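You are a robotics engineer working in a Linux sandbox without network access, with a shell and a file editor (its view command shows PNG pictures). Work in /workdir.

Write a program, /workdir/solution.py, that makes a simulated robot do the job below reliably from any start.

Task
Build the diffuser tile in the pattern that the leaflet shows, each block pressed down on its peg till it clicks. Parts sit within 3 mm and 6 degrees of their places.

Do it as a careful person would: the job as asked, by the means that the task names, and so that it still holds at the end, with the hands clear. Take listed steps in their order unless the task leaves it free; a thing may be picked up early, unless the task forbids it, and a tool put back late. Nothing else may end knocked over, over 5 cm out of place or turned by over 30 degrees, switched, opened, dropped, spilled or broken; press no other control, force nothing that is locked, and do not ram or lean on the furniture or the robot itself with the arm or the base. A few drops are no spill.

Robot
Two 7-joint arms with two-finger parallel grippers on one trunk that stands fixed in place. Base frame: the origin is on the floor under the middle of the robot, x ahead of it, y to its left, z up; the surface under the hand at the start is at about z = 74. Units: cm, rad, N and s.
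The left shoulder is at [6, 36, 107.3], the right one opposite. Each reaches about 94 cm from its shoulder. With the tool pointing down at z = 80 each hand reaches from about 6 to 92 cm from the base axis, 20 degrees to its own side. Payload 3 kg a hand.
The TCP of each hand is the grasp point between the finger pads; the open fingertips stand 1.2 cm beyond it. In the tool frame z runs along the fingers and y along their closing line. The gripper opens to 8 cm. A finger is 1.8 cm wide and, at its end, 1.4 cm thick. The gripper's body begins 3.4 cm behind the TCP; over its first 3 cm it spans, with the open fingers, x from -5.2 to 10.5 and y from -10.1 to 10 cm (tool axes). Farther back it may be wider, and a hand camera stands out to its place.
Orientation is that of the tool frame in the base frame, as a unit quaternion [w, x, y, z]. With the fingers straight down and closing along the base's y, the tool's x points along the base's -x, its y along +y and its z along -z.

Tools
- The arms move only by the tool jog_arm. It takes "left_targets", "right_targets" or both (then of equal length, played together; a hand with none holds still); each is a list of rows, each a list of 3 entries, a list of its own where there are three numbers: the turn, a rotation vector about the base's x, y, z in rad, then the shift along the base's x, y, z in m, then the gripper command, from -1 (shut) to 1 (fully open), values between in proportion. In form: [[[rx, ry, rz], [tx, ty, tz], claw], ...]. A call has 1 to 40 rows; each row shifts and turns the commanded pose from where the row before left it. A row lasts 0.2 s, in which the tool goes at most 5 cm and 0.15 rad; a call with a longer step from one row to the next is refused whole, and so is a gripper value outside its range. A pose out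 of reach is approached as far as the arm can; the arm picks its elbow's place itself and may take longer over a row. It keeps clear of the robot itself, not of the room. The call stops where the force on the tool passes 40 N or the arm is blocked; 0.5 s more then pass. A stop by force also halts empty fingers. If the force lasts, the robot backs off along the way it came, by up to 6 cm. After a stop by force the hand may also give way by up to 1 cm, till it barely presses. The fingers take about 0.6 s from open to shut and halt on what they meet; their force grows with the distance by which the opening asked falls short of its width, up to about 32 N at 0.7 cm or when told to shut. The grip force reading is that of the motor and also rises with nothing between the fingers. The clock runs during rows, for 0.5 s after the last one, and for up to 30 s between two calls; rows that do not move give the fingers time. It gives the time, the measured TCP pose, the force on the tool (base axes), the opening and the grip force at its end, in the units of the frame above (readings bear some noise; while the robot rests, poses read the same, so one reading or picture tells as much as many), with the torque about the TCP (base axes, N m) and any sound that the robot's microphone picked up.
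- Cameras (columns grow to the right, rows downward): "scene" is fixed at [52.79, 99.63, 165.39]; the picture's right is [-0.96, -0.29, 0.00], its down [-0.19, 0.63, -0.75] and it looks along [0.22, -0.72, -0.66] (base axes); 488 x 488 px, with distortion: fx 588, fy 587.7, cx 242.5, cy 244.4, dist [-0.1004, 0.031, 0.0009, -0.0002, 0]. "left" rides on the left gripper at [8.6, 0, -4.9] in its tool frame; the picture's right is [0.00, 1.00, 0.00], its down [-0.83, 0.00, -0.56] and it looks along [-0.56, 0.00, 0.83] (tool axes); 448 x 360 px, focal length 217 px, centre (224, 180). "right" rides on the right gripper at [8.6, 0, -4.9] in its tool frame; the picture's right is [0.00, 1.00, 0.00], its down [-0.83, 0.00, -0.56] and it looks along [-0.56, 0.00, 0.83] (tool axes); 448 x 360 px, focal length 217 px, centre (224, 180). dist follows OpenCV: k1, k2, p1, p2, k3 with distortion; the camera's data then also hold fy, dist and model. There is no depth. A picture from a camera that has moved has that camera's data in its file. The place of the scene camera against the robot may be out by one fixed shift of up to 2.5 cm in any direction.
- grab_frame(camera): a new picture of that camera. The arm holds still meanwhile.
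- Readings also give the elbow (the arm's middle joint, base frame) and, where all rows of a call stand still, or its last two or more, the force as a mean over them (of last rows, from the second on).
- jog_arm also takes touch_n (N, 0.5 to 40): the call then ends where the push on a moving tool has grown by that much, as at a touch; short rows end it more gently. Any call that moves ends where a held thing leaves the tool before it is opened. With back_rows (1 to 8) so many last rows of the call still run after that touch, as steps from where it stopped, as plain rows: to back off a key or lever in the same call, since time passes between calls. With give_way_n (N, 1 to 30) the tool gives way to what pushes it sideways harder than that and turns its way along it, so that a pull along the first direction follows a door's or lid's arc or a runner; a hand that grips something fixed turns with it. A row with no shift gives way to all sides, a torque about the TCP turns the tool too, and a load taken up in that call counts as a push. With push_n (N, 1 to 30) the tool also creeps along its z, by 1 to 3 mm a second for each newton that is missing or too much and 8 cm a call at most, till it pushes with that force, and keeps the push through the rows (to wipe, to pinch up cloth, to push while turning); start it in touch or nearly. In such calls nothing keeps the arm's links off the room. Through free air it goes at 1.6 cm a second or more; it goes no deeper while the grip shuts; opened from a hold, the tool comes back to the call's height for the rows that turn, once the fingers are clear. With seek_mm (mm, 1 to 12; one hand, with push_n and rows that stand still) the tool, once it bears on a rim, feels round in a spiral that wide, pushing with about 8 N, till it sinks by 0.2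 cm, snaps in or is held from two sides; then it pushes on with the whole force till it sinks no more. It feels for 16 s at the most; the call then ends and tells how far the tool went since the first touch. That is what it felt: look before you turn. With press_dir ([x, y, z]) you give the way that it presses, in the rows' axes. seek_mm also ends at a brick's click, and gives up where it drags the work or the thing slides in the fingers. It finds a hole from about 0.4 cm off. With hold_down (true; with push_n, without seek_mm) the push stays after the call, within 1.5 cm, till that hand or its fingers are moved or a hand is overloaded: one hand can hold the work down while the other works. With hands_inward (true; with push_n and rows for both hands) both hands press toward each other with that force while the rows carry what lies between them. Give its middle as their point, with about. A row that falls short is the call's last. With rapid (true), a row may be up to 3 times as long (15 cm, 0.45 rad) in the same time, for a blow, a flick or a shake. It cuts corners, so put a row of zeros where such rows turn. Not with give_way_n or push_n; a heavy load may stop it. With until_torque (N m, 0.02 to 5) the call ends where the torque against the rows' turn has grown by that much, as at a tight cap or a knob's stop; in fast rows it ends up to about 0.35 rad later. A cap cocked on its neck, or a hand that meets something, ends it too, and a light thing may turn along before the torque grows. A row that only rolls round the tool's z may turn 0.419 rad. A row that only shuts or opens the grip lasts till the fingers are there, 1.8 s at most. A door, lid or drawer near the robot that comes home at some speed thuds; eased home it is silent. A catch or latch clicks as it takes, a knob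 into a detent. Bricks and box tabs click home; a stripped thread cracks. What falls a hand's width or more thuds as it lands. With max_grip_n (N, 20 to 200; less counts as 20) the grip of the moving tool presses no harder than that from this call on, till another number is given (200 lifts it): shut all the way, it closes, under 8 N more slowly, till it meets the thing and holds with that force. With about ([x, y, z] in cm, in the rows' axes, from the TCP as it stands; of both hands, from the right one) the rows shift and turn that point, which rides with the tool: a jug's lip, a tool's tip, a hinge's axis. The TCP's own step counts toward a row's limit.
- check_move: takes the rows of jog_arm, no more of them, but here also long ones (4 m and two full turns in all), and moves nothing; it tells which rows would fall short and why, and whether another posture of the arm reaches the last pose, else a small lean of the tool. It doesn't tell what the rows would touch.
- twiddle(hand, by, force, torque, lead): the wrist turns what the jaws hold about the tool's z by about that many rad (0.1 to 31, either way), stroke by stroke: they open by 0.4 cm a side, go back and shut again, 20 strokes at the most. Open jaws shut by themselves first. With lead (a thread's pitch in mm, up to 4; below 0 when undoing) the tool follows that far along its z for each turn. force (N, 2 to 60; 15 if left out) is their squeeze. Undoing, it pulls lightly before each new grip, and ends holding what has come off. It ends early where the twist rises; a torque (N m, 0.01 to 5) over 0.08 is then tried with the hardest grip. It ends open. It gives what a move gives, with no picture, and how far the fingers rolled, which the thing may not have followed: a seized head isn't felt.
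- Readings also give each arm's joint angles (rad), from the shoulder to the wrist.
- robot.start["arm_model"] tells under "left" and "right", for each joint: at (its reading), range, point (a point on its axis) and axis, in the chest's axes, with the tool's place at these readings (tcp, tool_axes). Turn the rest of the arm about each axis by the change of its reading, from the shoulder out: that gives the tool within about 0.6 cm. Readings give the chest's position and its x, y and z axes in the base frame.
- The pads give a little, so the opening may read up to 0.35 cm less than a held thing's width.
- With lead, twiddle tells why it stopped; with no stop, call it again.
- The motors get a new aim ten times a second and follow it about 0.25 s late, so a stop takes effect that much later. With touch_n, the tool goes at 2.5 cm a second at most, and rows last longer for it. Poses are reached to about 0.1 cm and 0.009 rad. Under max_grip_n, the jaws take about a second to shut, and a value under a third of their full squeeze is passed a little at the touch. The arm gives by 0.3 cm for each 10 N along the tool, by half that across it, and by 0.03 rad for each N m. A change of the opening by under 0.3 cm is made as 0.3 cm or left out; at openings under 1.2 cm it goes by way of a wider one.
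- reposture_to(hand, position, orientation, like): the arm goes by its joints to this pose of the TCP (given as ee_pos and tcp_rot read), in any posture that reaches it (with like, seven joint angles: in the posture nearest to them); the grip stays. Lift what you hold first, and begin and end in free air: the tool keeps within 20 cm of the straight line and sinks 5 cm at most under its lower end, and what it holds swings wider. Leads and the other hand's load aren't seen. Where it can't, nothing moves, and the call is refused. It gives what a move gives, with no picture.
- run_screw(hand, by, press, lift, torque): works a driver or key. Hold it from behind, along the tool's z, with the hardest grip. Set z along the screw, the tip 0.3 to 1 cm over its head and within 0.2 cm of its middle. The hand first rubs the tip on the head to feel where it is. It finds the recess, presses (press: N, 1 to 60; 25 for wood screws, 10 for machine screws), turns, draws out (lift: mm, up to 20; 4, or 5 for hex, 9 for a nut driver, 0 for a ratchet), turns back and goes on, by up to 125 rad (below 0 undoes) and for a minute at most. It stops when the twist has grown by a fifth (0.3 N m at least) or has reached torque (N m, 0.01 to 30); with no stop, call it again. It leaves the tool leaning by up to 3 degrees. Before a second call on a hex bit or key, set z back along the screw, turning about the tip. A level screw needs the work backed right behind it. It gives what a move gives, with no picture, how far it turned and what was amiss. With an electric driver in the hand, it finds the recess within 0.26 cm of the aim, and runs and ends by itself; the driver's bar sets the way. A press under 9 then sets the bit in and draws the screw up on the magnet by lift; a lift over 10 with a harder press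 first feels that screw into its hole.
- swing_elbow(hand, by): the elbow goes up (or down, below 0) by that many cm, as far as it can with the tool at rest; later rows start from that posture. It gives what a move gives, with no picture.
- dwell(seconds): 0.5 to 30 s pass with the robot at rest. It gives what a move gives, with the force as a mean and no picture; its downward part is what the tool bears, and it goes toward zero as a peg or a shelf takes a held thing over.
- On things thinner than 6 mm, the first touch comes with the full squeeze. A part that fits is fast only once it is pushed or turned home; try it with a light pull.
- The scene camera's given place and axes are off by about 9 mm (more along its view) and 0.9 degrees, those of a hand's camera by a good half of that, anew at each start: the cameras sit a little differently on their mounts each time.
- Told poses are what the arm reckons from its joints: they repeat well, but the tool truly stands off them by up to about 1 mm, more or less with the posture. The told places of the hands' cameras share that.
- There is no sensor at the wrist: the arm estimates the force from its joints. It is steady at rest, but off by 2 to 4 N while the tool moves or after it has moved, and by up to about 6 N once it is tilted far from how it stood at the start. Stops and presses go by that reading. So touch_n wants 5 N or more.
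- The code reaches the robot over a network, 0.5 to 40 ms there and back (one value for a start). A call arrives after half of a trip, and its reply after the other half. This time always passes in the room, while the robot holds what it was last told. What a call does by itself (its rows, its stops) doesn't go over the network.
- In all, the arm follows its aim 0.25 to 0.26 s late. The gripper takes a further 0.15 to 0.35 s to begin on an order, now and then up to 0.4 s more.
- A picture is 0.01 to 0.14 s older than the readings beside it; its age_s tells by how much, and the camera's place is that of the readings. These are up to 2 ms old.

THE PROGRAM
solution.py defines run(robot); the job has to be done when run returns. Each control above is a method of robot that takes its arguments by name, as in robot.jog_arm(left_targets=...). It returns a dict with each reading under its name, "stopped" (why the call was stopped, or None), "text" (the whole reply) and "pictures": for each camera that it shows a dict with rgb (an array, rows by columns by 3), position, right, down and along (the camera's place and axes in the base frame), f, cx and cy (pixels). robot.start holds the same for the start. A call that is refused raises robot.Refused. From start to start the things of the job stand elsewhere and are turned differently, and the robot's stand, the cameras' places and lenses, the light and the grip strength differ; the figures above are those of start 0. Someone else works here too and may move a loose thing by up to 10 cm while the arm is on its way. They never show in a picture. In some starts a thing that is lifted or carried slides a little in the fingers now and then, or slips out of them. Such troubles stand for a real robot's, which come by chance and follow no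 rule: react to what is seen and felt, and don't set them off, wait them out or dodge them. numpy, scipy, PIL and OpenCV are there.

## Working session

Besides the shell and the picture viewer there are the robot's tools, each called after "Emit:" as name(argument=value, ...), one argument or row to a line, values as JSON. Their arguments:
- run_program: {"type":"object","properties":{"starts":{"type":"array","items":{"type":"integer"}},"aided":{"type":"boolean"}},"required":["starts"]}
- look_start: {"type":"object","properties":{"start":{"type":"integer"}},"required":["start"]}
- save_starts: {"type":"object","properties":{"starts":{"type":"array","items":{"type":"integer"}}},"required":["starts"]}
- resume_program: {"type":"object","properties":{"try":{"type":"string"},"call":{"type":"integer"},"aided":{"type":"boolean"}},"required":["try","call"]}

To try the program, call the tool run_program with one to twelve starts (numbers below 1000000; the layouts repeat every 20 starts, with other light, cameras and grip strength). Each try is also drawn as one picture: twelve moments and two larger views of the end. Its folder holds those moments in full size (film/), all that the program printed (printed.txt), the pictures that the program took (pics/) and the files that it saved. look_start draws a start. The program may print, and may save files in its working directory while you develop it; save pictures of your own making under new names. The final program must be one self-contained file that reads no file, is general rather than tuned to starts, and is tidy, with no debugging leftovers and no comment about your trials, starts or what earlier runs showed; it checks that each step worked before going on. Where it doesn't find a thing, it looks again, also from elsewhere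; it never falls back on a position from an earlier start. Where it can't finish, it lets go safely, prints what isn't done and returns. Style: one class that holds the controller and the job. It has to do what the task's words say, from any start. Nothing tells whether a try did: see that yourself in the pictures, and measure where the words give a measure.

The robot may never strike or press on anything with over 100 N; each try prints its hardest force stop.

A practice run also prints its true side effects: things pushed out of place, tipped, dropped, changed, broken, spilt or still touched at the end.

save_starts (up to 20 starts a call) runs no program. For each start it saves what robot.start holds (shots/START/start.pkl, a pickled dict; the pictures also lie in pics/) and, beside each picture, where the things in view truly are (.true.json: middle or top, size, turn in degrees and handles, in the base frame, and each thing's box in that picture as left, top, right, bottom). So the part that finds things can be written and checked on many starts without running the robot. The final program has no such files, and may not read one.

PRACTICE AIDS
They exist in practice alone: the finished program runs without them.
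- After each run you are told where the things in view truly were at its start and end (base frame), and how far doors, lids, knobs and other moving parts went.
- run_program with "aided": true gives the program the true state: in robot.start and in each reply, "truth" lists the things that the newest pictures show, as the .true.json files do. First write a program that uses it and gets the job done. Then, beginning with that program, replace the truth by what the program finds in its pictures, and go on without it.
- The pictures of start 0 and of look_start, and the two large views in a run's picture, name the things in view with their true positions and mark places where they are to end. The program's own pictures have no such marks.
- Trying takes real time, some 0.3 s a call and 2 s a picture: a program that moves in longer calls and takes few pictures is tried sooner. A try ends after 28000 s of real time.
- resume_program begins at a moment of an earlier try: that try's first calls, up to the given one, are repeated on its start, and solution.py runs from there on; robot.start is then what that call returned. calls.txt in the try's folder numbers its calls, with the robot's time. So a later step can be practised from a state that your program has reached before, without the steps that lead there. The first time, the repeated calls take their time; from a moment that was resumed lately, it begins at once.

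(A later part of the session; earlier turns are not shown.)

Emit:
run_program(
  starts=[84,85,86,87,88,89,90,91,92,93],
  aided=false,
)

```text
start 84: the program ran to its end; ended at 739 s after 404 calls; force stops 0; side effects: none; picture: runs/026_start84/film.png
truly, at the start (base frame, cm): tall walnut block middle [82.5, 26.5, 81.1], turned -97.0 degrees; tall walnut block middle [82.5, -4.5, 81.1], turned -90.0 degrees; tall walnut block middle [82.5, 33.8, 81.1], turned -92.0 degrees; long oak block middle [82.5, -11.8, 79.8], turned -95.0 degrees; long oak block middle [73.5, 26.5, 79.8], turned -86.0 degrees; long oak block middle [73.5, -4.5, 79.8], turned -89.0 degrees; long oak block middle [73.5, 33.8, 79.8], turned -85.0 degrees; medium cedar block middle [73.5, -11.8, 78.6], turned -87.0 degrees; medium cedar block middle [73.5, 41.0, 78.6], turned -97.0 degrees; medium cedar block middle [73.5, -19.0, 78.6], turned -89.0 degrees; medium cedar block middle [64.5, 26.5, 78.6], turned -93.0 degrees; short birch block middle [64.5, -4.5, 77.3], turned -98.0 degrees; short birch block middle [64.5, 33.8, 77.3], turned -95.0 degrees; short birch block middle [64.5, -11.8, 77.3], turned -94.0 degrees; short birch block middle [64.5, 41.0, 77.3], turned -91.0 degrees; diffuser board middle [72.0, 11.0, 75.3], turned -90.0 degrees
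truly, at the end (base frame, cm): tall walnut block middle [72.8, 13.1, 82.9], turned 0.0 degrees; tall walnut block middle [77.2, 4.5, 82.9], turned -90.0 degrees; tall walnut block middle [81.4, 17.5, 82.9], turned 0.0 degrees; long oak block middle [68.6, 4.5, 81.7], turned -90.0 degrees; long oak block middle [77.1, 13.1, 81.7], turned -89.0 degrees; long oak block middle [81.4, 8.9, 81.7], turned -180.0 degrees; long oak block middle [68.5, 17.4, 81.7], turned -180.0 degrees; medium cedar block middle [72.8, 8.8, 80.4], turned 0.0 degrees; medium cedar block middle [77.1, 17.4, 80.4], turned -180.0 degrees; medium cedar block middle [68.5, 13.1, 80.4], turned -91.0 degrees; medium cedar block middle [81.5, 4.6, 80.4], turned -180.0 degrees; short birch block middle [68.5, 8.8, 79.2], turned -90.0 degrees; short birch block middle [72.9, 4.5, 79.2], turned -179.0 degrees; short birch block middle [72.8, 17.4, 79.2], turned -180.0 degrees; reel deck rewind button middle [54.0, 77.5, 89.4], slid to -0.0 (shut 0.0, open 0.2); reel deck speed knob middle [29.5, 77.5, 90.0], turned to 0.0 degrees (shut 0.0, open 60.0)
truly, parts that move: reel deck rewind button slides from 0 (shut) to 2 (open) mm: -0 at the start, -0 to -0 on the way, -0 at the end; reel deck speed knob turns from 0 (shut) to 60 (open) degrees: 0 at the start, 0 to 0 on the way, 0 at the end
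Trouble: a block slipped out of the fingers
The tile is built.

start 85: the program ran to its end; ended at 798 s after 442 calls; force stops 0; side effects: none; picture: runs/026_start85/film.png
truly, at the start (base frame, cm): tall walnut block middle [82.5, 26.5, 81.1], turned -97.0 degrees; tall walnut block middle [82.5, -4.5, 81.1], turned -90.0 degrees; tall walnut block middle [82.5, 33.8, 81.1], turned -92.0 degrees; long oak block middle [82.5, -11.8, 79.8], turned -95.0 degrees; long oak block middle [73.5, 26.5, 79.8], turned -86.0 degrees; long oak block middle [73.5, -4.5, 79.8], turned -89.0 degrees; long oak block middle [73.5, 33.8, 79.8], turned -85.0 degrees; medium cedar block middle [73.5, -11.8, 78.6], turned -87.0 degrees; medium cedar block middle [73.5, 41.0, 78.6], turned -97.0 degrees; medium cedar block middle [73.5, -19.0, 78.6], turned -89.0 degrees; medium cedar block middle [64.5, 26.5, 78.6], turned -93.0 degrees; short birch block middle [64.5, -4.5, 77.3], turned -98.0 degrees; short birch block middle [64.5, 33.8, 77.3], turned -95.0 degrees; short birch block middle [64.5, -11.8, 77.3], turned -94.0 degrees; short birch block middle [64.5, 41.0, 77.3], turned -91.0 degrees; blue patch plug middle [80.2, -29.4, 74.7], turned 0.0 degrees
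truly, at the end (base frame, cm): tall walnut block middle [72.8, 13.2, 82.9], turned 0.0 degrees; tall walnut block middle [77.1, 4.6, 82.9], turned -90.0 degrees; tall walnut block middle [81.4, 17.5, 82.9], turned -90.0 degrees; long oak block middle [68.5, 4.6, 81.7], turned -90.0 degrees; long oak block middle [77.1, 13.2, 81.7], turned 180.0 degrees; long oak block middle [81.4, 8.9, 81.7], turned -180.0 degrees; long oak block middle [68.5, 17.5, 81.7], turned -180.0 degrees; medium cedar block middle [72.8, 8.9, 80.4], turned 0.0 degrees; medium cedar block middle [77.1, 17.5, 80.4], turned 0.0 degrees; medium cedar block middle [68.5, 13.2, 80.4], turned -90.0 degrees; medium cedar block middle [81.4, 4.6, 80.4], turned 180.0 degrees; short birch block middle [68.5, 8.9, 79.2], turned -90.0 degrees; short birch block middle [81.4, 13.2, 79.2], turned -90.0 degrees; short birch block middle [72.8, 4.6, 79.2], turned -91.0 degrees; short birch block middle [72.8, 17.5, 79.2], turned 180.0 degrees
Trouble: the birch block is no longer where it was
Trouble: a block slipped out of the fingers
The tile is built.

start 86: the program ran to its end; ended at 649 s after 374 calls; force stops 0; side effects: none; picture: runs/026_start86/film.png
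truly, at the start (base frame, cm): tall walnut block middle [82.5, 26.5, 81.1], turned -97.0 degrees; tall walnut block middle [82.5, -4.5, 81.1], turned -90.0 degrees; tall walnut block middle [82.5, 33.8, 81.1], turned -92.0 degrees; long oak block middle [82.5, -11.8, 79.8], turned -95.0 degrees; long oak block middle [73.5, 26.5, 79.8], turned -86.0 degrees; long oak block middle [73.5, -4.5, 79.8], turned -89.0 degrees; long oak block middle [73.5, 33.8, 79.8], turned -85.0 degrees; medium cedar block middle [73.5, -11.8, 78.6], turned -87.0 degrees; medium cedar block middle [73.5, 41.0, 78.6], turned -97.0 degrees; medium cedar block middle [73.5, -19.0, 78.6], turned -89.0 degrees; medium cedar block middle [64.5, 26.5, 78.6], turned -93.0 degrees; short birch block middle [64.5, -4.5, 77.3], turned -98.0 degrees; short birch block middle [64.5, 33.8, 77.3], turned -95.0 degrees; short birch block middle [64.5, -11.8, 77.3], turned -94.0 degrees; short birch block middle [64.5, 41.0, 77.3], turned -91.0 degrees; diffuser board middle [72.0, 11.0, 75.3], turned -90.0 degrees
truly, at the end (base frame, cm): tall walnut block middle [72.8, 13.1, 82.9], turned 0.0 degrees; tall walnut block middle [77.1, 4.5, 82.9], turned -90.0 degrees; tall walnut block middle [81.5, 17.4, 82.9], turned -90.0 degrees; long oak block middle [68.5, 4.5, 81.7], turned -90.0 degrees; long oak block middle [77.1, 13.1, 81.7], turned -180.0 degrees; long oak block middle [81.4, 8.8, 81.7], turned -179.0 degrees; long oak block middle [68.6, 17.4, 81.7], turned 180.0 degrees; medium cedar block middle [72.8, 8.8, 80.4], turned -1.0 degrees; medium cedar block middle [77.2, 17.4, 80.4], turned -1.0 degrees; medium cedar block middle [68.5, 13.1, 80.4], turned -90.0 degrees; medium cedar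 block middle [81.4, 4.5, 80.4], turned 180.0 degrees; short birch block middle [68.5, 8.8, 79.2], turned -91.0 degrees; short birch block middle [81.4, 13.1, 79.2], turned -90.0 degrees; short birch block middle [72.8, 4.5, 79.2], turned 180.0 degrees; short birch block middle [72.9, 17.4, 79.2], turned 180.0 degrees
The tile is built.

start 87: the program ran to its end; ended at 636 s after 364 calls; force stops 0; side effects: none; picture: runs/026_start87/film.png
truly, at the start (base frame, cm): tall walnut block middle [82.5, 26.5, 81.1], turned -97.0 degrees; tall walnut block middle [82.5, -4.5, 81.1], turned -90.0 degrees; tall walnut block middle [82.5, 33.8, 81.1], turned -92.0 degrees; long oak block middle [82.5, -11.8, 79.8], turned -95.0 degrees; long oak block middle [73.5, 26.5, 79.8], turned -86.0 degrees; long oak block middle [73.5, -4.5, 79.8], turned -89.0 degrees; long oak block middle [73.5, 33.8, 79.8], turned -85.0 degrees; medium cedar block middle [73.5, -11.8, 78.6], turned -87.0 degrees; medium cedar block middle [73.5, 41.0, 78.6], turned -97.0 degrees; medium cedar block middle [73.5, -19.0, 78.6], turned -89.0 degrees; medium cedar block middle [64.5, 26.5, 78.6], turned -93.0 degrees; short birch block middle [64.5, -4.5, 77.3], turned -98.0 degrees; short birch block middle [64.5, 33.8, 77.3], turned -95.0 degrees; short birch block middle [64.5, -11.8, 77.3], turned -94.0 degrees; short birch block middle [64.5, 41.0, 77.3], turned -91.0 degrees; diffuser board middle [72.0, 11.0, 75.3], turned -90.0 degrees
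truly, at the end (base frame, cm): tall walnut block middle [72.8, 13.1, 82.9], turned 0.0 degrees; tall walnut block middle [77.1, 4.5, 82.9], turned -90.0 degrees; tall walnut block middle [81.4, 17.4, 82.9], turned -90.0 degrees; long oak block middle [68.5, 4.5, 81.7], turned -90.0 degrees; long oak block middle [77.1, 13.1, 81.7], turned 180.0 degrees; long oak block middle [81.4, 8.8, 81.7], turned -90.0 degrees; long oak block middle [68.5, 17.4, 81.7], turned -180.0 degrees; medium cedar block middle [72.8, 8.8, 80.4], turned 0.0 degrees; medium cedar block middle [77.1, 17.4, 80.4], turned 0.0 degrees; medium cedar block middle [68.5, 13.1, 80.4], turned -90.0 degrees; medium cedar block middle [81.4, 4.5, 80.4], turned -180.0 degrees; short birch block middle [68.5, 8.8, 79.2], turned -90.0 degrees; short birch block middle [81.4, 13.1, 79.2], turned -90.0 degrees; short birch block middle [72.8, 4.5, 79.2], turned -180.0 degrees; short birch block middle [72.8, 17.4, 79.2], turned 180.0 degrees
The tile is built.

start 88: the program ran to its end; ended at 695 s after 381 calls; force stops 0; side effects: none; picture: runs/026_start88/film.png
truly, at the start (base frame, cm): tall walnut block middle [82.5, 26.5, 81.1], turned -97.0 degrees; tall walnut block middle [82.5, -4.5, 81.1], turned -90.0 degrees; tall walnut block middle [82.5, 33.8, 81.1], turned -92.0 degrees; long oak block middle [82.5, -11.8, 79.8], turned -95.0 degrees; long oak block middle [73.5, 26.5, 79.8], turned -86.0 degrees; long oak block middle [73.5, -4.5, 79.8], turned -89.0 degrees; long oak block middle [73.5, 33.8, 79.8], turned -85.0 degrees; medium cedar block middle [73.5, -11.8, 78.6], turned -87.0 degrees; medium cedar block middle [73.5, 41.0, 78.6], turned -97.0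 degrees; medium cedar block middle [73.5, -19.0, 78.6], turned -89.0 degrees; medium cedar block middle [64.5, 26.5, 78.6], turned -93.0 degrees; short birch block middle [64.5, -4.5, 77.3], turned -98.0 degrees; short birch block middle [64.5, 33.8, 77.3], turned -95.0 degrees; short birch block middle [64.5, -11.8, 77.3], turned -94.0 degrees; short birch block middle [64.5, 41.0, 77.3], turned -91.0 degrees; blue patch plug middle [80.2, -29.4, 74.7], turned 0.0 degrees
truly, at the end (base frame, cm): tall walnut block middle [72.8, 13.1, 82.9], turned 0.0 degrees; tall walnut block middle [77.1, 4.6, 82.9], turned -90.0 degrees; tall walnut block middle [81.4, 17.5, 82.9], turned -89.0 degrees; long oak block middle [68.5, 4.5, 81.7], turned -90.0 degrees; long oak block middle [77.1, 13.2, 81.7], turned -90.0 degrees; long oak block middle [81.4, 8.9, 81.7], turned -90.0 degrees; long oak block middle [68.5, 17.4, 81.7], turned -180.0 degrees; medium cedar block middle [72.8, 8.8, 80.4], turned 0.0 degrees; medium cedar block middle [77.1, 17.5, 80.4], turned 0.0 degrees; medium cedar block middle [68.5, 13.1, 80.4], turned -90.0 degrees; medium cedar block middle [81.4, 4.6, 80.4], turned 90.0 degrees; short birch block middle [68.5, 8.8, 79.2], turned -89.0 degrees; short birch block middle [81.4, 13.2, 79.2], turned -90.0 degrees; short birch block middle [72.8, 4.5, 79.2], turned -179.0 degrees; short birch block middle [72.8, 17.4, 79.2], turned -180.0 degrees
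Trouble: the cedar block is no longer where it was
The tile is built.

start 89: the program ran to its end; ended at 960 s after 516 calls; force stops 0; side effects: none; picture: runs/026_start89/film.png
truly, at the start (base frame, cm): tall walnut block middle [82.5, 26.5, 81.1], turned -97.0 degrees; tall walnut block middle [82.5, -4.5, 81.1], turned -90.0 degrees; tall walnut block middle [82.5, 33.8, 81.1], turned -92.0 degrees; long oak block middle [82.5, -11.8, 79.8], turned -95.0 degrees; long oak block middle [73.5, 26.5, 79.8], turned -86.0 degrees; long oak block middle [73.5, -4.5, 79.8], turned -89.0 degrees; long oak block middle [73.5, 33.8, 79.8], turned -85.0 degrees; medium cedar block middle [73.5, -11.8, 78.6], turned -87.0 degrees; medium cedar block middle [73.5, 41.0, 78.6], turned -97.0 degrees; medium cedar block middle [73.5, -19.0, 78.6], turned -89.0 degrees; medium cedar block middle [64.5, 26.5, 78.6], turned -93.0 degrees; short birch block middle [64.5, -4.5, 77.3], turned -98.0 degrees; short birch block middle [64.5, 33.8, 77.3], turned -95.0 degrees; short birch block middle [64.5, -11.8, 77.3], turned -94.0 degrees; short birch block middle [64.5, 41.0, 77.3], turned -91.0 degrees; diffuser board middle [72.0, 11.0, 75.3], turned -90.0 degrees
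truly, at the end (base frame, cm): tall walnut block middle [72.8, 13.1, 82.9], turned 0.0 degrees; tall walnut block middle [77.1, 4.5, 82.9], turned -90.0 degrees; tall walnut block middle [81.4, 17.4, 82.9], turned 0.0 degrees; long oak block middle [68.5, 4.5, 81.7], turned -90.0 degrees; long oak block middle [77.1, 13.1, 81.7], turned 180.0 degrees; long oak block middle [81.4, 8.8, 81.7], turned -90.0 degrees; long oak block middle [68.5, 17.4, 81.7], turned 180.0 degrees; medium cedar block middle [72.8, 8.8, 80.4], turned 0.0 degrees; medium cedar block middle [77.1, 17.4, 80.4], turned 0.0 degrees; medium cedar block middle [81.4, 4.5, 80.4], turned -91.0 degrees; medium cedar block middle [68.5, 13.1, 80.4], turned 90.0 degrees; short birch block middle [68.5, 8.8, 79.2], turned -90.0 degrees; short birch block middle [81.4, 13.1, 79.2], turned -90.0 degrees; short birch block middle [72.8, 4.5, 79.2], turned 180.0 degrees; short birch block middle [72.8, 17.4, 79.2], turned 180.0 degrees
Trouble: a block slipped out of the fingers
Trouble: a block slipped out of the fingers
Trouble: a block slipped out of the fingers
The tile is built.

start 90: the program ran to its end; ended at 1033 s after 566 calls; force stops 0; side effects: none; picture: runs/026_start90/film.png
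truly, at the start (base frame, cm): tall walnut block middle [82.5, 26.5, 81.1], turned -97.0 degrees; tall walnut block middle [82.5, -4.5, 81.1], turned -90.0 degrees; tall walnut block middle [82.5, 33.8, 81.1], turned -92.0 degrees; long oak block middle [82.5, -11.8, 79.8], turned -95.0 degrees; long oak block middle [73.5, 26.5, 79.8], turned -86.0 degrees; long oak block middle [73.5, -4.5, 79.8], turned -89.0 degrees; long oak block middle [73.5, 33.8, 79.8], turned -85.0 degrees; medium cedar block middle [73.5, -11.8, 78.6], turned -87.0 degrees; medium cedar block middle [73.5, 41.0, 78.6], turned -97.0 degrees; medium cedar block middle [73.5, -19.0, 78.6], turned -89.0 degrees; medium cedar block middle [64.5, 26.5, 78.6], turned -93.0 degrees; short birch block middle [64.5, -4.5, 77.3], turned -98.0 degrees; short birch block middle [64.5, 33.8, 77.3], turned -95.0 degrees; short birch block middle [64.5, -11.8, 77.3], turned -94.0 degrees; short birch block middle [64.5, 41.0, 77.3], turned -91.0 degrees
truly, at the end (base frame, cm): tall walnut block middle [72.8, 13.1, 82.9], turned 0.0 degrees; tall walnut block middle [77.1, 4.5, 82.9], turned -90.0 degrees; tall walnut block middle [81.4, 17.4, 82.9], turned -90.0 degrees; long oak block middle [77.1, 13.1, 81.7], turned -90.0 degrees; long oak block middle [81.4, 8.8, 81.7], turned -90.0 degrees; long oak block middle [68.5, 4.5, 81.7], turned -90.0 degrees; long oak block middle [68.5, 17.4, 81.7], turned 180.0 degrees; medium cedar block middle [72.8, 8.8, 80.4], turned 0.0 degrees; medium cedar block middle [77.1, 17.4, 80.4], turned 0.0 degrees; medium cedar block middle [81.4, 4.5, 80.4], turned 90.0 degrees; short birch block middle [81.4, 13.1, 79.2], turned -90.0 degrees; short birch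 block middle [72.8, 4.5, 79.2], turned -180.0 degrees; short birch block middle [72.8, 17.4, 79.2], turned 180.0 degrees; reel deck rewind button middle [54.0, 77.5, 89.4], slid to -0.0 (shut 0.0, open 0.2); reel deck wind button middle [58.2, 77.5, 89.4], slid to -0.0 (shut 0.0, open 0.2); reel deck play button middle [62.4, 77.5, 89.4], slid to -0.0 (shut 0.0, open 0.2)
truly, parts that move: reel deck rewind button slides from 0 (shut) to 2 (open) mm: -0 at the start, -0 to -0 on the way, -0 at the end; reel deck wind button slides from 0 (shut) to 2 (open) mm: -0 at the start, -0 to -0 on the way, -0 at the end; reel deck play button slides from 0 (shut) to 2 (open) mm: -0 at the start, -0 to -0 on the way, -0 at the end
Trouble: a block slipped out of the fingers
Trouble: a block slipped out of the fingers
Trouble: a block slipped out of the fingers
Trouble: a block slipped out of the fingers
The tile is built.

start 91: the program ran to its end; ended at 1126 s after 606 calls; force stops 0; side effects: none; picture: runs/026_start91/film.png
truly, at the start (base frame, cm): tall walnut block middle [82.5, 26.5, 81.1], turned -97.0 degrees; tall walnut block middle [82.5, -4.5, 81.1], turned -90.0 degrees; tall walnut block middle [82.5, 33.8, 81.1], turned -92.0 degrees; long oak block middle [82.5, -11.8, 79.8], turned -95.0 degrees; long oak block middle [73.5, 26.5, 79.8], turned -86.0 degrees; long oak block middle [73.5, -4.5, 79.8], turned -89.0 degrees; long oak block middle [73.5, 33.8, 79.8], turned -85.0 degrees; medium cedar block middle [73.5, -11.8, 78.6], turned -87.0 degrees; medium cedar block middle [73.5, 41.0, 78.6], turned -97.0 degrees; medium cedar block middle [73.5, -19.0, 78.6], turned -89.0 degrees; medium cedar block middle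 [64.5, 26.5, 78.6], turned -93.0 degrees; short birch block middle [64.5, -4.5, 77.3], turned -98.0 degrees; short birch block middle [64.5, 33.8, 77.3], turned -95.0 degrees; short birch block middle [64.5, -11.8, 77.3], turned -94.0 degrees; short birch block middle [64.5, 41.0, 77.3], turned -91.0 degrees; blue patch plug middle [80.2, -29.4, 74.7], turned 0.0 degrees
truly, at the end (base frame, cm): tall walnut block middle [72.8, 13.2, 82.9], turned 0.0 degrees; tall walnut block middle [77.1, 4.6, 82.9], turned -90.0 degrees; tall walnut block middle [81.4, 17.4, 82.9], turned 0.0 degrees; long oak block middle [68.5, 4.6, 81.7], turned -90.0 degrees; long oak block middle [77.1, 13.2, 81.7], turned 180.0 degrees; long oak block middle [81.4, 8.8, 81.7], turned -90.0 degrees; long oak block middle [68.5, 17.5, 81.7], turned 180.0 degrees; medium cedar block middle [72.8, 8.9, 80.4], turned 0.0 degrees; medium cedar block middle [77.1, 17.5, 80.4], turned 0.0 degrees; medium cedar block middle [68.5, 13.2, 80.4], turned -90.0 degrees; medium cedar block middle [81.4, 4.5, 80.4], turned -180.0 degrees; short birch block middle [81.4, 13.1, 79.2], turned -90.0 degrees; short birch block middle [72.8, 4.6, 79.2], turned -180.0 degrees; short birch block middle [72.8, 17.5, 79.2], turned -180.0 degrees; reel deck rewind button middle [54.0, 77.5, 89.4], slid to -0.0 (shut 0.0, open 0.2); reel deck speed knob middle [29.5, 77.5, 90.0], turned to 0.0 degrees (shut 0.0, open 60.0)
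truly, parts that move: reel deck speed knob turns from 0 (shut) to 60 (open) degrees: 0 at the start, 0 to 0 on the way, 0 at the end; reel deck rewind button slides from 0 (shut) to 2 (open) mm: -0 at the start, -0 to -0 on the way, -0 at the end
Trouble: the birch block is no longer where it was
Trouble: a block slipped out of the fingers
Trouble: a block slipped out of the fingers
Trouble: a block slipped out of the fingers
The tile is built.

start 92: the program ran to its end; ended at 1005 s after 555 calls; force stops 0; side effects: none; picture: runs/026_start92/film.png
truly, at the start (base frame, cm): tall walnut block middle [82.5, 26.5, 81.1], turned -97.0 degrees; tall walnut block middle [82.5, -4.5, 81.1], turned -90.0 degrees; tall walnut block middle [82.5, 33.8, 81.1], turned -92.0 degrees; long oak block middle [82.5, -11.8, 79.8], turned -95.0 degrees; long oak block middle [73.5, 26.5, 79.8], turned -86.0 degrees; long oak block middle [73.5, -4.5, 79.8], turned -89.0 degrees; long oak block middle [73.5, 33.8, 79.8], turned -85.0 degrees; medium cedar block middle [73.5, -11.8, 78.6], turned -87.0 degrees; medium cedar block middle [73.5, 41.0, 78.6], turned -97.0 degrees; medium cedar block middle [73.5, -19.0, 78.6], turned -89.0 degrees; medium cedar block middle [64.5, 26.5, 78.6], turned -93.0 degrees; short birch block middle [64.5, -4.5, 77.3], turned -98.0 degrees; short birch block middle [64.5, 33.8, 77.3], turned -95.0 degrees; short birch block middle [64.5, -11.8, 77.3], turned -94.0 degrees; short birch block middle [64.5, 41.0, 77.3], turned -91.0 degrees; diffuser board middle [72.0, 11.0, 75.3], turned -90.0 degrees
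truly, at the end (base frame, cm): tall walnut block middle [72.8, 13.2, 82.9], turned 89.0 degrees; tall walnut block middle [77.1, 4.5, 82.9], turned -90.0 degrees; tall walnut block middle [81.4, 17.4, 82.9], turned -91.0 degrees; long oak block middle [68.5, 4.6, 81.7], turned -91.0 degrees; long oak block middle [77.1, 13.1, 81.7], turned 180.0 degrees; long oak block middle [81.4, 8.8, 81.7], turned -90.0 degrees; long oak block middle [68.5, 17.5, 81.7], turned 179.0 degrees; medium cedar block middle [72.8, 8.9, 80.4], turned 0.0 degrees; medium cedar block middle [77.1, 17.4, 80.4], turned 0.0 degrees; medium cedar block middle [68.5, 13.2, 80.4], turned -90.0 degrees; medium cedar block middle [81.4, 4.5, 80.4], turned -91.0 degrees; short birch block middle [68.5, 8.9, 79.2], turned -90.0 degrees; short birch block middle [81.4, 13.1, 79.2], turned 90.0 degrees; short birch block middle [72.8, 4.6, 79.2], turned -180.0 degrees; short birch block middle [72.8, 17.5, 79.2], turned 180.0 degrees; reel deck rewind button middle [54.0, 77.5, 89.4], slid to -0.0 (shut 0.0, open 0.2)
truly, parts that move: reel deck rewind button slides from 0 (shut) to 2 (open) mm: -0 at the start, -0 to -0 on the way, -0 at the end
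Trouble: a block slipped out of the fingers
Trouble: a block slipped out of the fingers
Trouble: a block slipped out of the fingers
Trouble: a block slipped out of the fingers
The tile is built.

start 93: the program ran to its end; ended at 815 s after 450 calls; force stops 0; side effects: none; picture: runs/026_start93/film.png
truly, at the start (base frame, cm): tall walnut block middle [82.5, 26.5, 81.1], turned -97.0 degrees; tall walnut block middle [82.5, -4.5, 81.1], turned -90.0 degrees; tall walnut block middle [82.5, 33.8, 81.1], turned -92.0 degrees; long oak block middle [82.5, -11.8, 79.8], turned -95.0 degrees; long oak block middle [73.5, 26.5, 79.8], turned -86.0 degrees; long oak block middle [73.5, -4.5, 79.8], turned -89.0 degrees; long oak block middle [73.5, 33.8, 79.8], turned -85.0 degrees; medium cedar block middle [73.5, -11.8, 78.6], turned -87.0 degrees; medium cedar block middle [73.5, 41.0, 78.6], turned -97.0 degrees; medium cedar block middle [73.5, -19.0, 78.6], turned -89.0 degrees; medium cedar block middle [64.5, 26.5, 78.6], turned -93.0 degrees; short birch block middle [64.5, -4.5, 77.3], turned -98.0 degrees; short birch block middle [64.5, 33.8, 77.3], turned -95.0 degrees; short birch block middle [64.5, -11.8, 77.3], turned -94.0 degrees; short birch block middle [64.5, 41.0, 77.3], turned -91.0 degrees; blue patch plug middle [80.2, -29.4, 74.7], turned 0.0 degrees
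truly, at the end (base frame, cm): tall walnut block middle [72.8, 13.1, 82.9], turned 0.0 degrees; tall walnut block middle [77.1, 4.5, 82.9], turned -90.0 degrees; tall walnut block middle [81.4, 17.4, 82.9], turned -90.0 degrees; long oak block middle [68.5, 4.5, 81.7], turned -90.0 degrees; long oak block middle [77.1, 13.1, 81.7], turned 180.0 degrees; long oak block middle [81.4, 8.8, 81.7], turned -90.0 degrees; long oak block middle [68.5, 17.4, 81.7], turned 180.0 degrees; medium cedar block middle [72.8, 8.8, 80.4], turned 0.0 degrees; medium cedar block middle [77.1, 17.4, 80.4], turned 0.0 degrees; medium cedar block middle [68.5, 13.1, 80.4], turned -90.0 degrees; medium cedar block middle [81.4, 4.5, 80.4], turned 180.0 degrees; short birch block middle [68.5, 8.8, 79.2], turned -90.0 degrees; short birch block middle [81.4, 13.1, 79.2], turned -90.0 degrees; short birch block middle [72.8, 4.5, 79.2], turned 180.0 degrees; short birch block middle [72.8, 17.4, 79.2], turned 180.0 degrees
Trouble: a block slipped out of the fingers
Trouble: a block slipped out of the fingers
The tile is built.
```

```bash
cd /workdir && md5sum solution.py && wc -l solution.py && ls runs | tail -15 && ls runs/026_start84 runs/026_start84/pics | tail -60
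```

```text
d46fd9cdf52ab6d61c5a3b6cca82ca91  solution.py
1802 solution.py
025_start71
025_start80
025_start81
025_start82
025_start83
026_start84
026_start85
026_start86
026_start87
026_start88
026_start89
026_start90
026_start91
026_start92
026_start93
229_right.json
229_right.png
231_right.json
231_right.png
235_left.json
235_left.png
237_left.json
237_left.png
239_left.json
239_left.png
241_left.json
241_left.png
243_left.json
243_left.png
245_left.json
245_left.png
249_left.json
249_left.png
255_left.json
255_left.png
276_right.json
276_right.png
283_right.json
283_right.png
294_right.json
294_right.png
302_right.json
302_right.png
320_left.json
320_left.png
327_left.json
327_left.png
337_left.json
337_left.png
344_left.json
344_left.png
354_right.json
354_right.png
361_right.json
361_right.png
372_left.json
372_left.png
379_left.json
379_left.png
389_left.json
389_left.png
396_left.json
396_left.png
405_left.json
405_left.png
413_left.json
413_left.png
422_left.json
422_left.png
430_left.json
430_left.png
438_right.json
438_right.png
445_right.json
445_right.png
```

```bash
cd /workdir && sed -n 1,420p solution.py
```

```text
"""Builds the diffuser tile that the leaflet shows, with two arms and their hand cameras.

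The cameras are calibrated on the plate, the pattern is read from the leaflet and the blocks are found by fitting
their outlines to the pictures.  Kind by kind, each block is then taken by its top, measured in the fingers, set on
its peg and pressed till it clicks.  A block that slips or is moved is looked for anew, and stood up if it has fallen.

Lengths are in cm, forces in N, angles in rad.  A pose is a pair (position, rotation matrix).
"""
import contextlib
import itertools
from types import SimpleNamespace as Record

import cv2
import numpy as np
from scipy.optimize import least_squares, linear_sum_assignment
from scipy.sparse.csgraph import dijkstra
from scipy.spatial.transform import Rotation

HANDS = ("left", "right")
SIDE = {"left": 1, "right": -1}
UP = np.array([0.0, 0.0, 1.0])
DEG = np.pi / 180

# The kit.  The kinds stand in the order of the leaflet's steps.
LENGTH = {"birch": 3.5, "cedar": 6.0, "oak": 8.5, "walnut": 11.0}
WIDTH = 4.0
PITCH = 4.3
PLATE_HALF, PLATE_THICK = 9.2, 1.8
PEG_HALF, PEG_TIP_HALF, PEG_SHOULDER, PEG_HEIGHT = 0.7, 0.5, 1.1, 1.4
MARK_HALF, HOLE_HALF = 1.7, 0.73
STOP_WIDTH, STOP_HEIGHT = 1.7, 1.0
# How far a block's fit may shift and turn, about the base's axes.
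NUDGED = (0.3, 0.3, 1e-4, 1e-4, 1e-4, 0.1)
STANDING = (0.5, 0.5, 0.1, 0.002, 0.002, 0.15)
FALLEN = (0.5, 0.5, 0.5, 0.15, 0.15, 0.15)
CELLS = list(itertools.product(range(4), repeat=2))

# Pictures are balanced so that the plate has this red, green and blue.
PLATE_COLOUR = np.array([190, 148, 132], np.float32)
# Colours in such pictures, as the mean and spread of log(red / green), log(green / blue) and log(red).
COLOURS = {
    "birch": ((0.19, 0.07, 5.0), (0.10, 0.13, 0.5)),
    "cedar": ((1.0, 0.05, 4.6), (0.20, 0.17, 0.6)),
    "oak": ((0.44, 0.65, 4.8), (0.12, 0.30, 0.6)),
    "walnut": ((0.52, -0.08, 3.7), (0.20, 0.28, 0.55)),
    "board": ((-0.02, -0.19, 4.1), (0.11, 0.11, 0.4)),
    "table": ((0.11, -0.33, 4.7), (0.07, 0.10, 0.25)),
}
# The leaflet's inks in the same terms, against its paper.
INKS = {
    "birch": (0.15, 0.27, -0.29),
    "cedar": (0.89, 0.08, -0.61),
    "oak": (0.37, 0.78, -0.39),
    "walnut": (0.3, -0.06, -1.35),
}

# The robot.
TABLE_Z = 74.0
ARM_SPAN, WRIST_OFFSET, HAND_LENGTH = 71.9, 8.8, 20.7
TOOL_DOWN = np.diag([-1.0, 1.0, -1.0])
FINGER_TIP = 1.2
PLAY, LITTLE_PLAY = 1.6, 0.9
OPEN, PICKING, RELEASING, SHUT = 8.0, WIDTH + PLAY, WIDTH + LITTLE_PLAY, 0.0
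LEAST_GAP, LEAST_SLACK = 0.25, 0.9
MOST_LEAN, MOST_ROLL = 57 * DEG, 41 * DEG
UNTWISTED = [0.0, -0.5, 0.0, 2.5, 0.0, 1.1, 0.0]

# Yaw (from the way that the arm points), lean and roll of the left hand, in degrees, for looking at a thing.
ROUND_PLATE = ((0, 20, 0), (0, -10, 0), (65, 0, -20), (-65, 0, 25), (-120, -10, 20), (-170, -25, 0))
ROUND_BLOCK = ((100, 8, 0), (50, 14, 0), (0, 14, 0), (-55, 14, 0), (-110, 8, 0), (-175, 0, 0))


class TileBuilder:
    """The controller and the job."""

    class Trouble(Exception):
        """A step did not work."""

    def __init__(self, robot):
        self.robot = robot
        self.reading = robot.start
        self.opening = {hand: OPEN for hand in HANDS}
        self.held = {hand: None for hand in HANDS}  # in the tool's frame
        self.mount = {hand: np.zeros(6) for hand in HANDS}  # shift and turn of the camera from its told pose
        self.gain = {hand: np.ones(3, np.float32) for hand in HANDS}  # of the camera's red, green and blue
        self.lens = {hand: self.lens_in_tool(hand) for hand in HANDS}
        self.circles = {}  # for each hand, the pictures on which its camera is calibrated
        self.holds = {}  # for each kind, the ways of holding it
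        self.failures = []  # hands and poses at which a step went wrong
        self.mirages = []  # places where a block seemed to be, but was not
        self.handled_at = None  # where a block was last reached for, or lost
        self.random = np.random.default_rng(0)
        self.clicked = False
        self.plate = None
        self.board = None
        self.pattern = {}
        self.fixtures = []
        self.loose = []
        self.seated = set()
        self.silent = set()  # cells whose block is down, but was not heard to click
        self.surveyed = False

    # ------------------------------------------------------------------ the arms

    def pose(self, hand):
        w, x, y, z = self.reading[hand + "_tcp_rot"]
        return np.array(self.reading[hand + "_ee_pos"], float), Rotation.from_quat([x, y, z, w]).as_matrix()

    @staticmethod
    def turn(vector):
        return Rotation.from_rotvec(vector).as_matrix()

    @staticmethod
    def near(pose, other, distance, angle):
        return np.linalg.norm(pose[0] - other[0]) < distance and np.trace(pose[1].T @ other[1]) > 1 + 2 * np.cos(angle)

    def attitude(self, yaw, lean=0.0, roll=0.0):
        return self.turn(yaw * UP) @ self.turn([roll, 0, 0]) @ self.turn([0, -lean, 0]) @ TOOL_DOWN

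    def shoulder(self, hand):
        return np.array(self.reading["chest position"]) + self.robot.start["arm_model"][hand]["point"][0]

    def nearest_first(self, place):
        return sorted(HANDS, key=lambda hand: np.linalg.norm(place - self.shoulder(hand)))

    def heading(self, hand, pose):
        """The tool's yaw, counted so that it is continuous over the wrist's range, and the wrist's room."""
        arm = pose[0] - self.shoulder(hand)
        middle = np.arctan2(arm[1], arm[0]) - SIDE[hand] * 45 * DEG
        off = (np.arctan2(-pose[1][0, 1], pose[1][1, 1]) - middle + np.pi) % (2 * np.pi) - np.pi
        return middle + off, 164 * DEG - abs(off)

    def yaw_to(self, hand, pose):
        """How far the wrist has to turn to get there."""
        return abs(self.heading(hand, pose)[0] - self.heading(hand, self.pose(hand))[0])

    def wrist(self, hand, pose):
        """Where the wrist bends: behind the hand, and off its axis toward the shoulder."""
        axis = pose[1][:, 2]
        back = pose[0] - HAND_LENGTH * axis
        inward = self.shoulder(hand) - back
        inward -= (inward @ axis) * axis
        return back + WRIST_OFFSET * inward / np.linalg.norm(inward)

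    def inward(self, hand, position):
        """The level direction from there to the hand's shoulder."""
        way = (self.shoulder(hand) - position) * [1, 1, 0]
        return way / np.linalg.norm(way)

    def slack(self, hand, pose):
        """How far the arm is from being stretched."""
        return ARM_SPAN - np.linalg.norm(self.wrist(hand, pose) - self.shoulder(hand))

    def between(self, hand, start, end, step, fine=1):
        """Poses from start to end, fine of them for each row; the wrist turns the way that it can, and first."""
        yaw0, yaw1 = self.heading(hand, start)[0], self.heading(hand, end)[0]
        tilt0, tilt1 = self.turn(-yaw0 * UP) @ start[1], self.turn(-yaw1 * UP) @ end[1]
        swing = Rotation.from_matrix(tilt1 @ tilt0.T).as_rotvec()
        shifts = int(np.linalg.norm(end[0] - start[0]) / step) + 1
        count = max(int((abs(yaw1 - yaw0) + np.linalg.norm(swing)) / 0.14) + 1, shifts)
        least = min(1.5, self.slack(hand, start), self.slack(hand, end)) - 0.1
        while True:
            poses = []
            for share in np.arange(1, count * fine + 1) / (count * fine):
                position = end[0] + (start[0] - end[0]) * min((1 - share) * count / shifts, 1)
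                rotation = self.turn((yaw0 + share * (yaw1 - yaw0)) * UP) @ self.turn(share * swing) @ tilt0
                poses.append(self.within_reach(hand, (position, rotation), least))
            steps = np.diff([start[0]] + [pose[0] for pose in poses[fine - 1::fine]], axis=0)
            if np.linalg.norm(steps, axis=1).max() < 4.9:
                return poses
            count, shifts = count + 1, shifts + 1

    def within_reach(self, hand, pose, slack):
        """The pose, drawn level toward the shoulder till the arm has that much slack."""
        for _ in range(4):
            pose = (pose[0] + self.inward(hand, pose[0]) * max(slack - self.slack(hand, pose), 0), pose[1])
        return pose

    @staticmethod
    def raised(pose, rise):
        return pose[0] + rise * UP, pose[1]

    @staticmethod
    def backed(pose, distance):
        """The pose, drawn back as steeply as the fingers can slide off what is between them."""
        way = UP - pose[1][2, 1] * pose[1][:, 1]
        return pose[0] + distance * way / np.linalg.norm(way), pose[1]

    def targets(self, hand, rows):
        claw = self.opening[hand] / 4 - 1
        return {hand + "_targets": [[turn.tolist(), (shift / 100).tolist(), claw] for turn, shift in rows]}

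    def jog(self, hand, rows, **options):
        """Runs rows of (turn, shift); tells whether they ran to their end."""
        self.reading = self.robot.jog_arm(**self.targets(hand, rows), **options)
        self.clicked |= any(line.startswith("heard") and ("snap" in line or "click" in line)
                            for line in self.reading["text"].splitlines())
        empty = self.reading[hand + "_width"] < WIDTH - 1 or "left the tool" in str(self.reading["stopped"])
        if self.held[hand] and empty:
            self.held[hand], self.handled_at = None, self.pose(hand)[0]
            raise self.Trouble("a block slipped out of the fingers")
        return not self.reading["stopped"]

    def rest(self, hand, rows=1, **options):
        return self.jog(hand, [(np.zeros(3), np.zeros(3))] * rows, **options)

    def set_fingers(self, hand, opening):
        if opening != self.opening[hand]:
            self.opening[hand] = opening
            self.rest(hand)

    def path(self, hand, waypoints, step):
        poses = [self.pose(hand)]
        for waypoint in waypoints:
            poses += self.between(hand, poses[-1], waypoint, step) + [waypoint]
        return poses

    @staticmethod
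    def rows(poses):
        return [(Rotation.from_matrix(b[1] @ a[1].T).as_rotvec(), b[0] - a[0]) for a, b in zip(poses, poses[1:])]

    def reaches(self, hand, waypoints):
        """Whether the arm's joints allow it to go through the waypoints from where it is.  Nothing moves."""
        poses = self.path(hand, waypoints, 4.0)
        rows = self.rows([poses[k] for k in np.unique(np.linspace(0, len(poses) - 1, 41).astype(int))])
        try:
            return "fall short" not in self.robot.check_move(**self.targets(hand, rows))["text"]
        except self.robot.Refused:
            return False

    def follow(self, hand, waypoints, step=4.0, **options):
        """Goes by straight lines through the waypoints; tells whether the tool got to the last."""
        poses = self.path(hand, waypoints, step)
        rows = self.rows(poses)
        if not all(self.jog(hand, rows[first:first + 40], **options) for first in range(0, len(rows), 40)):
            return False
        return self.near(self.pose(hand), poses[-1], 0.6, 0.04)

    def slide(self, hand, shift, step=2.0, **options):
        """A straight move without any turn."""
        count = int(np.linalg.norm(shift) / step) + 1
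        return self.jog(hand, [(np.zeros(3), shift / count)] * count, **options)

    def lower(self, hand, position):
        """Comes down to the position, but no further than to a touch."""
        return self.slide(hand, position - self.pose(hand)[0], 0.5, touch_n=8)

    def straight_way(self, hand, goal):
        """Waypoints to a pose in free air: up as far as needed, across and down."""
        start, obstacles = self.pose(hand), self.obstacles()
        opening, held = self.reading[hand + "_width"], self.held[hand]
        needed = min(1.2, *(self.clearances(hand, [start, goal], opening, obstacles, held) - 0.1))
        for height in np.arange(min(start[0][2], goal[0][2]), 116, 1.5):
            up, over = (self.within_reach(hand, self.raised(end, max(height - end[0][2], 0)),
                                          min(self.slack(hand, end), LEAST_SLACK)) for end in (start, goal))
            across = [up] + self.between(hand, up, over, self.stride(hand), 3)
            if self.clearances(hand, across, opening, obstacles, held).min() >= max(needed, 0.5):
                return [pose for pose, end in ((up, start), (over, goal)) if pose[0][2] > end[0][2]] + [goal]
        raise self.Trouble(f"there is no clear way for the {hand} arm")

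    def low_way(self, hand, goal):
        """Waypoints on which a block is carried round what stands tall, not high over it; None if there are none."""
        start, held = self.pose(hand), self.held[hand]
        ends, spots = np.array([start[0][:2], goal[0][:2]]), self.board_spots(2.0)[:, :2]
        detours = np.linalg.norm(spots[:, None] - ends, axis=2).sum(1) - np.linalg.norm(ends[0] - ends[1])
        spots = np.vstack([ends, spots[detours < 16]])
        lines = spots[:, None, None] + (spots - spots[:, None])[:, :, None] * np.linspace(0, 1, 30)[:, None]
        rest = self.floor - self.bottom(self.carried(held, (np.zeros(3), start[1])))

        def cost(rows, heights):
            return rows * (1 + ((heights - rest) / 4) ** 2)

        rows = np.linalg.norm(spots - spots[:, None], axis=2) / self.stride(hand) + 2
        levels = [self.least_heights(hand, [end[1]], lines).max(2) for end in (start, goal)]
        costs, before = zip(*(dijkstra(cost(rows, levels[k]), indices=k, return_predecessors=True) for k in (0, 1)))
        turns = [start[1]] + [pose[1] for pose in self.between(hand, start, goal, np.inf)]
        turning = self.least_heights(hand, turns, spots)
        poses = [[(np.append(spot, height), end[1]) for end in (start, goal)] for spot, height in zip(spots, turning)]
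        barred = [any(self.pose_cost(hand, pose, 0, 1) == np.inf for pose in pair) for pair in poses]
        pivot = np.argmin(sum(costs) + cost(self.yaw_to(hand, goal) / 0.14, turning) + np.where(barred, np.inf, 0))
        stops, heights = poses[pivot], [turning[pivot]]
        for k, end in enumerate((start, goal)):
            here, stops, heights = pivot, stops[::-1], heights[::-1]
            while here != k:
                heights.append(levels[k][here, before[k][here]])
                here = before[k][here]
                stops.append((np.append(spots[here], 0), end[1]))
        heights = np.array([start[0][2], *heights, goal[0][2]])
        heights = np.minimum(np.maximum.accumulate(heights), np.maximum.accumulate(heights[::-1])[::-1])
        way = [(np.append(stop[0][:2], height), stop[1])
               for k, stop in enumerate(stops) for height in heights[k:k + 2]]
        way = [a for a, b in zip(way[1:], way[2:]) if not self.near(a, b, 0.3, 0.1)] + [goal]
        gaps = self.clearances(hand, self.path(hand, way, 1.0), self.reading[hand + "_width"], self.obstacles(), held)
        needed = max(min(1.0, gaps[0] - 0.1, gaps[-1] - 0.1), 0.5)
        return way if gaps.min() > needed and self.reaches(hand, way) else None

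    def stride(self, hand):
        return 3.0 if self.held[hand] else 4.0

    def travel(self, hand, goal):
        far = np.linalg.norm((goal[0] - self.pose(hand)[0])[:2]) > WIDTH
        way = self.held[hand] and far and self.low_way(hand, goal) or self.straight_way(hand, goal)
        if not self.follow(hand, way, self.stride(hand)):
            raise self.Trouble(f"the {hand} arm did not get where it was sent")

    def parking(self, hand):
        return self.shoulder(hand) + [38, SIDE[hand] * 11, 2], self.attitude(0)

    def parked(self, hand):
        return np.linalg.norm(self.pose(hand)[0] - self.parking(hand)[0]) < 2

    def twisted(self, hand, limit):
        return abs(self.reading[hand + "_joint angles"][0]) > limit and not self.held[hand]

    def park(self, *hands):
        """Takes the hands out of the way, and untwists an arm whose elbow has wandered."""
        for hand in itertools.filterfalse(self.parked, hands):
            self.travel(hand, self.parking(hand))
            if self.twisted(hand, 0.5):
                with contextlib.suppress(self.robot.Refused):
                    self.reading = self.robot.reposture_to(hand=hand, position=self.reading[hand + "_ee_pos"],
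                                                           orientation=self.reading[hand + "_tcp_rot"], like=UNTWISTED)

    @staticmethod
    def other(hand):
        return HANDS[1 - HANDS.index(hand)]

    def go(self, hand, goal):
        """Travels to the goal with the other hand out of the way."""
        self.park(self.other(hand), *[hand] * self.twisted(hand, 1.6))
        self.travel(hand, goal)

    def above(self, hand, pose, least, gap=1.3):
        """The lowest pose, at least that much above the given one, at which the hand and its load are well clear."""
        poses = [(self.raised if self.held[hand] else self.backed)(pose, rise) for rise in np.arange(least, 30, 0.5)]
        clear = self.clearances(hand, poses, self.reading[hand + "_width"], self.obstacles(), self.held[hand]) >= gap
        return poses[np.argmax(clear) if clear.any() else 0]

    def settle(self, hand, goal, point):
        """Corrects the tool's pose till it is level with the goal and the point (tool frame) is where it should be."""
        for _ in range(4):
            position, rotation = self.pose(hand)
            if Rotation.from_matrix(goal[1] @ rotation.T).magnitude() < 0.008:
                break
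            self.follow(hand, [goal], 2.0)
        for _ in range(3):
            position, rotation = self.pose(hand)
            miss = goal[0] + goal[1] @ point - position - rotation @ point
            if np.linalg.norm(miss[:2]) < 0.08:
                break
            self.slide(hand, miss)
        return np.linalg.norm(miss[:2]) < 0.3

    # ------------------------------------------------------------------ solids

    @staticmethod
    def box(centre, half, rotation=np.eye(3), **more):
        return Record(centre=np.array(centre, float), half=np.array(half, float), rotation=rotation, **more)

    def hand_boxes(self, pose, opening):
        """Body, camera, its stalk, the box opposite, the wrist and both fingers."""
        parts = [((0, 0, -4.9), (2.1, 10.2, 1.5)), ((0, 0, -8.4), (3.1, 10.4, 2.0)),
                 ((9.1, 0, -6.6), (1.5, 1.3, 1.75)), ((5.0, 0, -8.0), (3.0, 0.6, 1.5)),
                 ((-3.6, 0, -6.4), (1.6, 1.7, 1.8)), ((0, 0, -18), (5.0, 5.0, 8.0))]
        for side in (-1, 1):
            parts += [((0, side * (opening / 2 + 0.7), 0.1), (0.9, 0.7, 1.1)),
                      ((0, side * (opening / 2 + 1.2), -1.6), (1.0, 0.85, 0.6)),
                      ((0, side * (opening / 2 + 1.7), -2.8), (1.05, 0.95, 0.6))]
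        return [self.box(pose[0] + pose[1] @ centre, half, pose[1]) for centre, half in parts]

    @staticmethod
    def stacked(boxes):
        return [np.array([getattr(box, name) for box in boxes]) for name in ("centre", "half", "rotation")]

    def gaps(self, some, others):
        """The gap between each of some boxes and each of the others, by their separating axes."""
        (centre_a, half_a, axes_a), (centre_b, half_b, axes_b) = self.stacked(some), self.stacked(others)
        local = np.einsum("abi,bij->abj", centre_a[:, None] - centre_b, axes_b)
        gaps = np.linalg.norm(np.maximum(abs(local) - half_b, 0), axis=2) - np.linalg.norm(half_a, axis=1)[:, None]
        a, b = np.nonzero(gaps < 3)
        rows_a, rows_b = axes_a[a].swapaxes(1, 2), axes_b[b].swapaxes(1, 2)
        crossed = np.cross(rows_a[:, :, None], rows_b[:, None]).reshape(-1, 9, 3)
        sizes = np.linalg.norm(crossed, axis=2, keepdims=True)
        crossed = np.where(sizes > 0.02, crossed / np.maximum(sizes, 0.02), rows_a[:, :1])
        axes = np.concatenate([rows_a, rows_b, crossed], 1)
        extent = abs(axes @ axes_a[a]) @ half_a[a, :, None] + abs(axes @ axes_b[b]) @ half_b[b, :, None]
        gaps[a, b] = (abs(axes @ (centre_b[b] - centre_a[a])[..., None]) - extent).max(axis=(1, 2))
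        return gaps

    def carried(self, held, pose):
        """A block whose pose is given in the tool's frame, in the base frame."""
        return self.block(held.kind, pose[0] + pose[1] @ held.centre, pose[1] @ held.rotation)

    def load_boxes(self, held, pose):
        """The room that a held block takes up, allowing for it to slide down; more if its pose is in doubt."""
        if held is None:
            return []
        block = self.carried(held, pose)
        return [block, self.box(block.centre - 0.7 * UP, block.half + 3 * held.doubtful, block.rotation)]

    def clearances(self, hand, poses, opening, obstacles, held=None):
        """For each pose, the least gap between the obstacles and the hand, with its wrist, forearm and load."""
        parts = []
        for pose in poses:
            wrist = self.wrist(hand, pose)
            forearm = wrist + 13 * self.inward(hand, wrist) + 2 * UP
            parts += self.hand_boxes(pose, opening)
            parts += [self.box(wrist, (7.5, 7.5, 5.5)), self.box(forearm, (6, 6, 5.5))]
            parts += self.load_boxes(held, pose)
        return self.gaps(parts, obstacles).reshape(len(poses), -1).min(1) if poses else np.zeros(0)

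    @staticmethod
    def bottom(box):
        return box.centre[2] - abs(box.rotation[2]) @ box.half

    @staticmethod
    def upright(block):
        return block.rotation[2, 2] > np.cos(4 * DEG)

    @property
```

```bash
cd /workdir && ls runs/026_start84 runs/026_start84/film; for s in 84 90 91; do echo == $s; cat runs/026_start$s/printed.txt | tail -20; done; cat runs/026_start84/pics/445_right.json; ls v | tail; ls *.py *.sh
```

```text
runs/026_start84:
calls.txt
film
film.png
pics
printed.txt
solution.py

runs/026_start84/film:
00_0s.png
01_23s.png
02_65s.png
03_94s.png
04_122s.png
05_173s.png
06_215s.png
07_303s.png
08_392s.png
09_499s.png
10_694s.png
11_739s.png
== 84
Trouble: a block slipped out of the fingers
The tile is built.
== 90
Trouble: a block slipped out of the fingers
Trouble: a block slipped out of the fingers
Trouble: a block slipped out of the fingers
Trouble: a block slipped out of the fingers
The tile is built.
== 91
Trouble: the birch block is no longer where it was
Trouble: a block slipped out of the fingers
Trouble: a block slipped out of the fingers
Trouble: a block slipped out of the fingers
The tile is built.
{"position": [67.39, 4.6, 99.77], "right": [-0.0108, 1.0, -0.0013], "down": [0.5833, 0.0074, 0.8122], "along": [0.8122, 0.0081, -0.5834], "f": 217.0, "cx": 224.0, "cy": 180.0, "age_s": 0.114}b.png
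c.png
c61.png
check64.png
l11.png
m_scene_0.png
m_scene_12.png
m_scene_18.png
m_scene_6.png
s71.png
c61.py
c61b.py
cast.py
col1.py
col2.py
fit0.py
insp.py
lib0.py
marg.py
mk.sh
mont.py
off.py
off2.py
pegstat.py
show.py
sim.py
solution.py
t1.py
t10.py
t11.py
t12.py
t13.py
t14.py
t15.py
t16.py
t17.py
t18.py
t19.py
t2.py
t20.py
t21.py
t22.py
t23.py
t24.py
t25.py
t26.py
t27.py
t28.py
t29.py
t3.py
t30.py
t31.py
t32.py
t33.py
t34.py
t35.py
t36.py
t37.py
t38.py
t39.py
t4.py
t40.py
t5.py
t6.py
t7.py
t8.py
t9.py
tidy1.py
```

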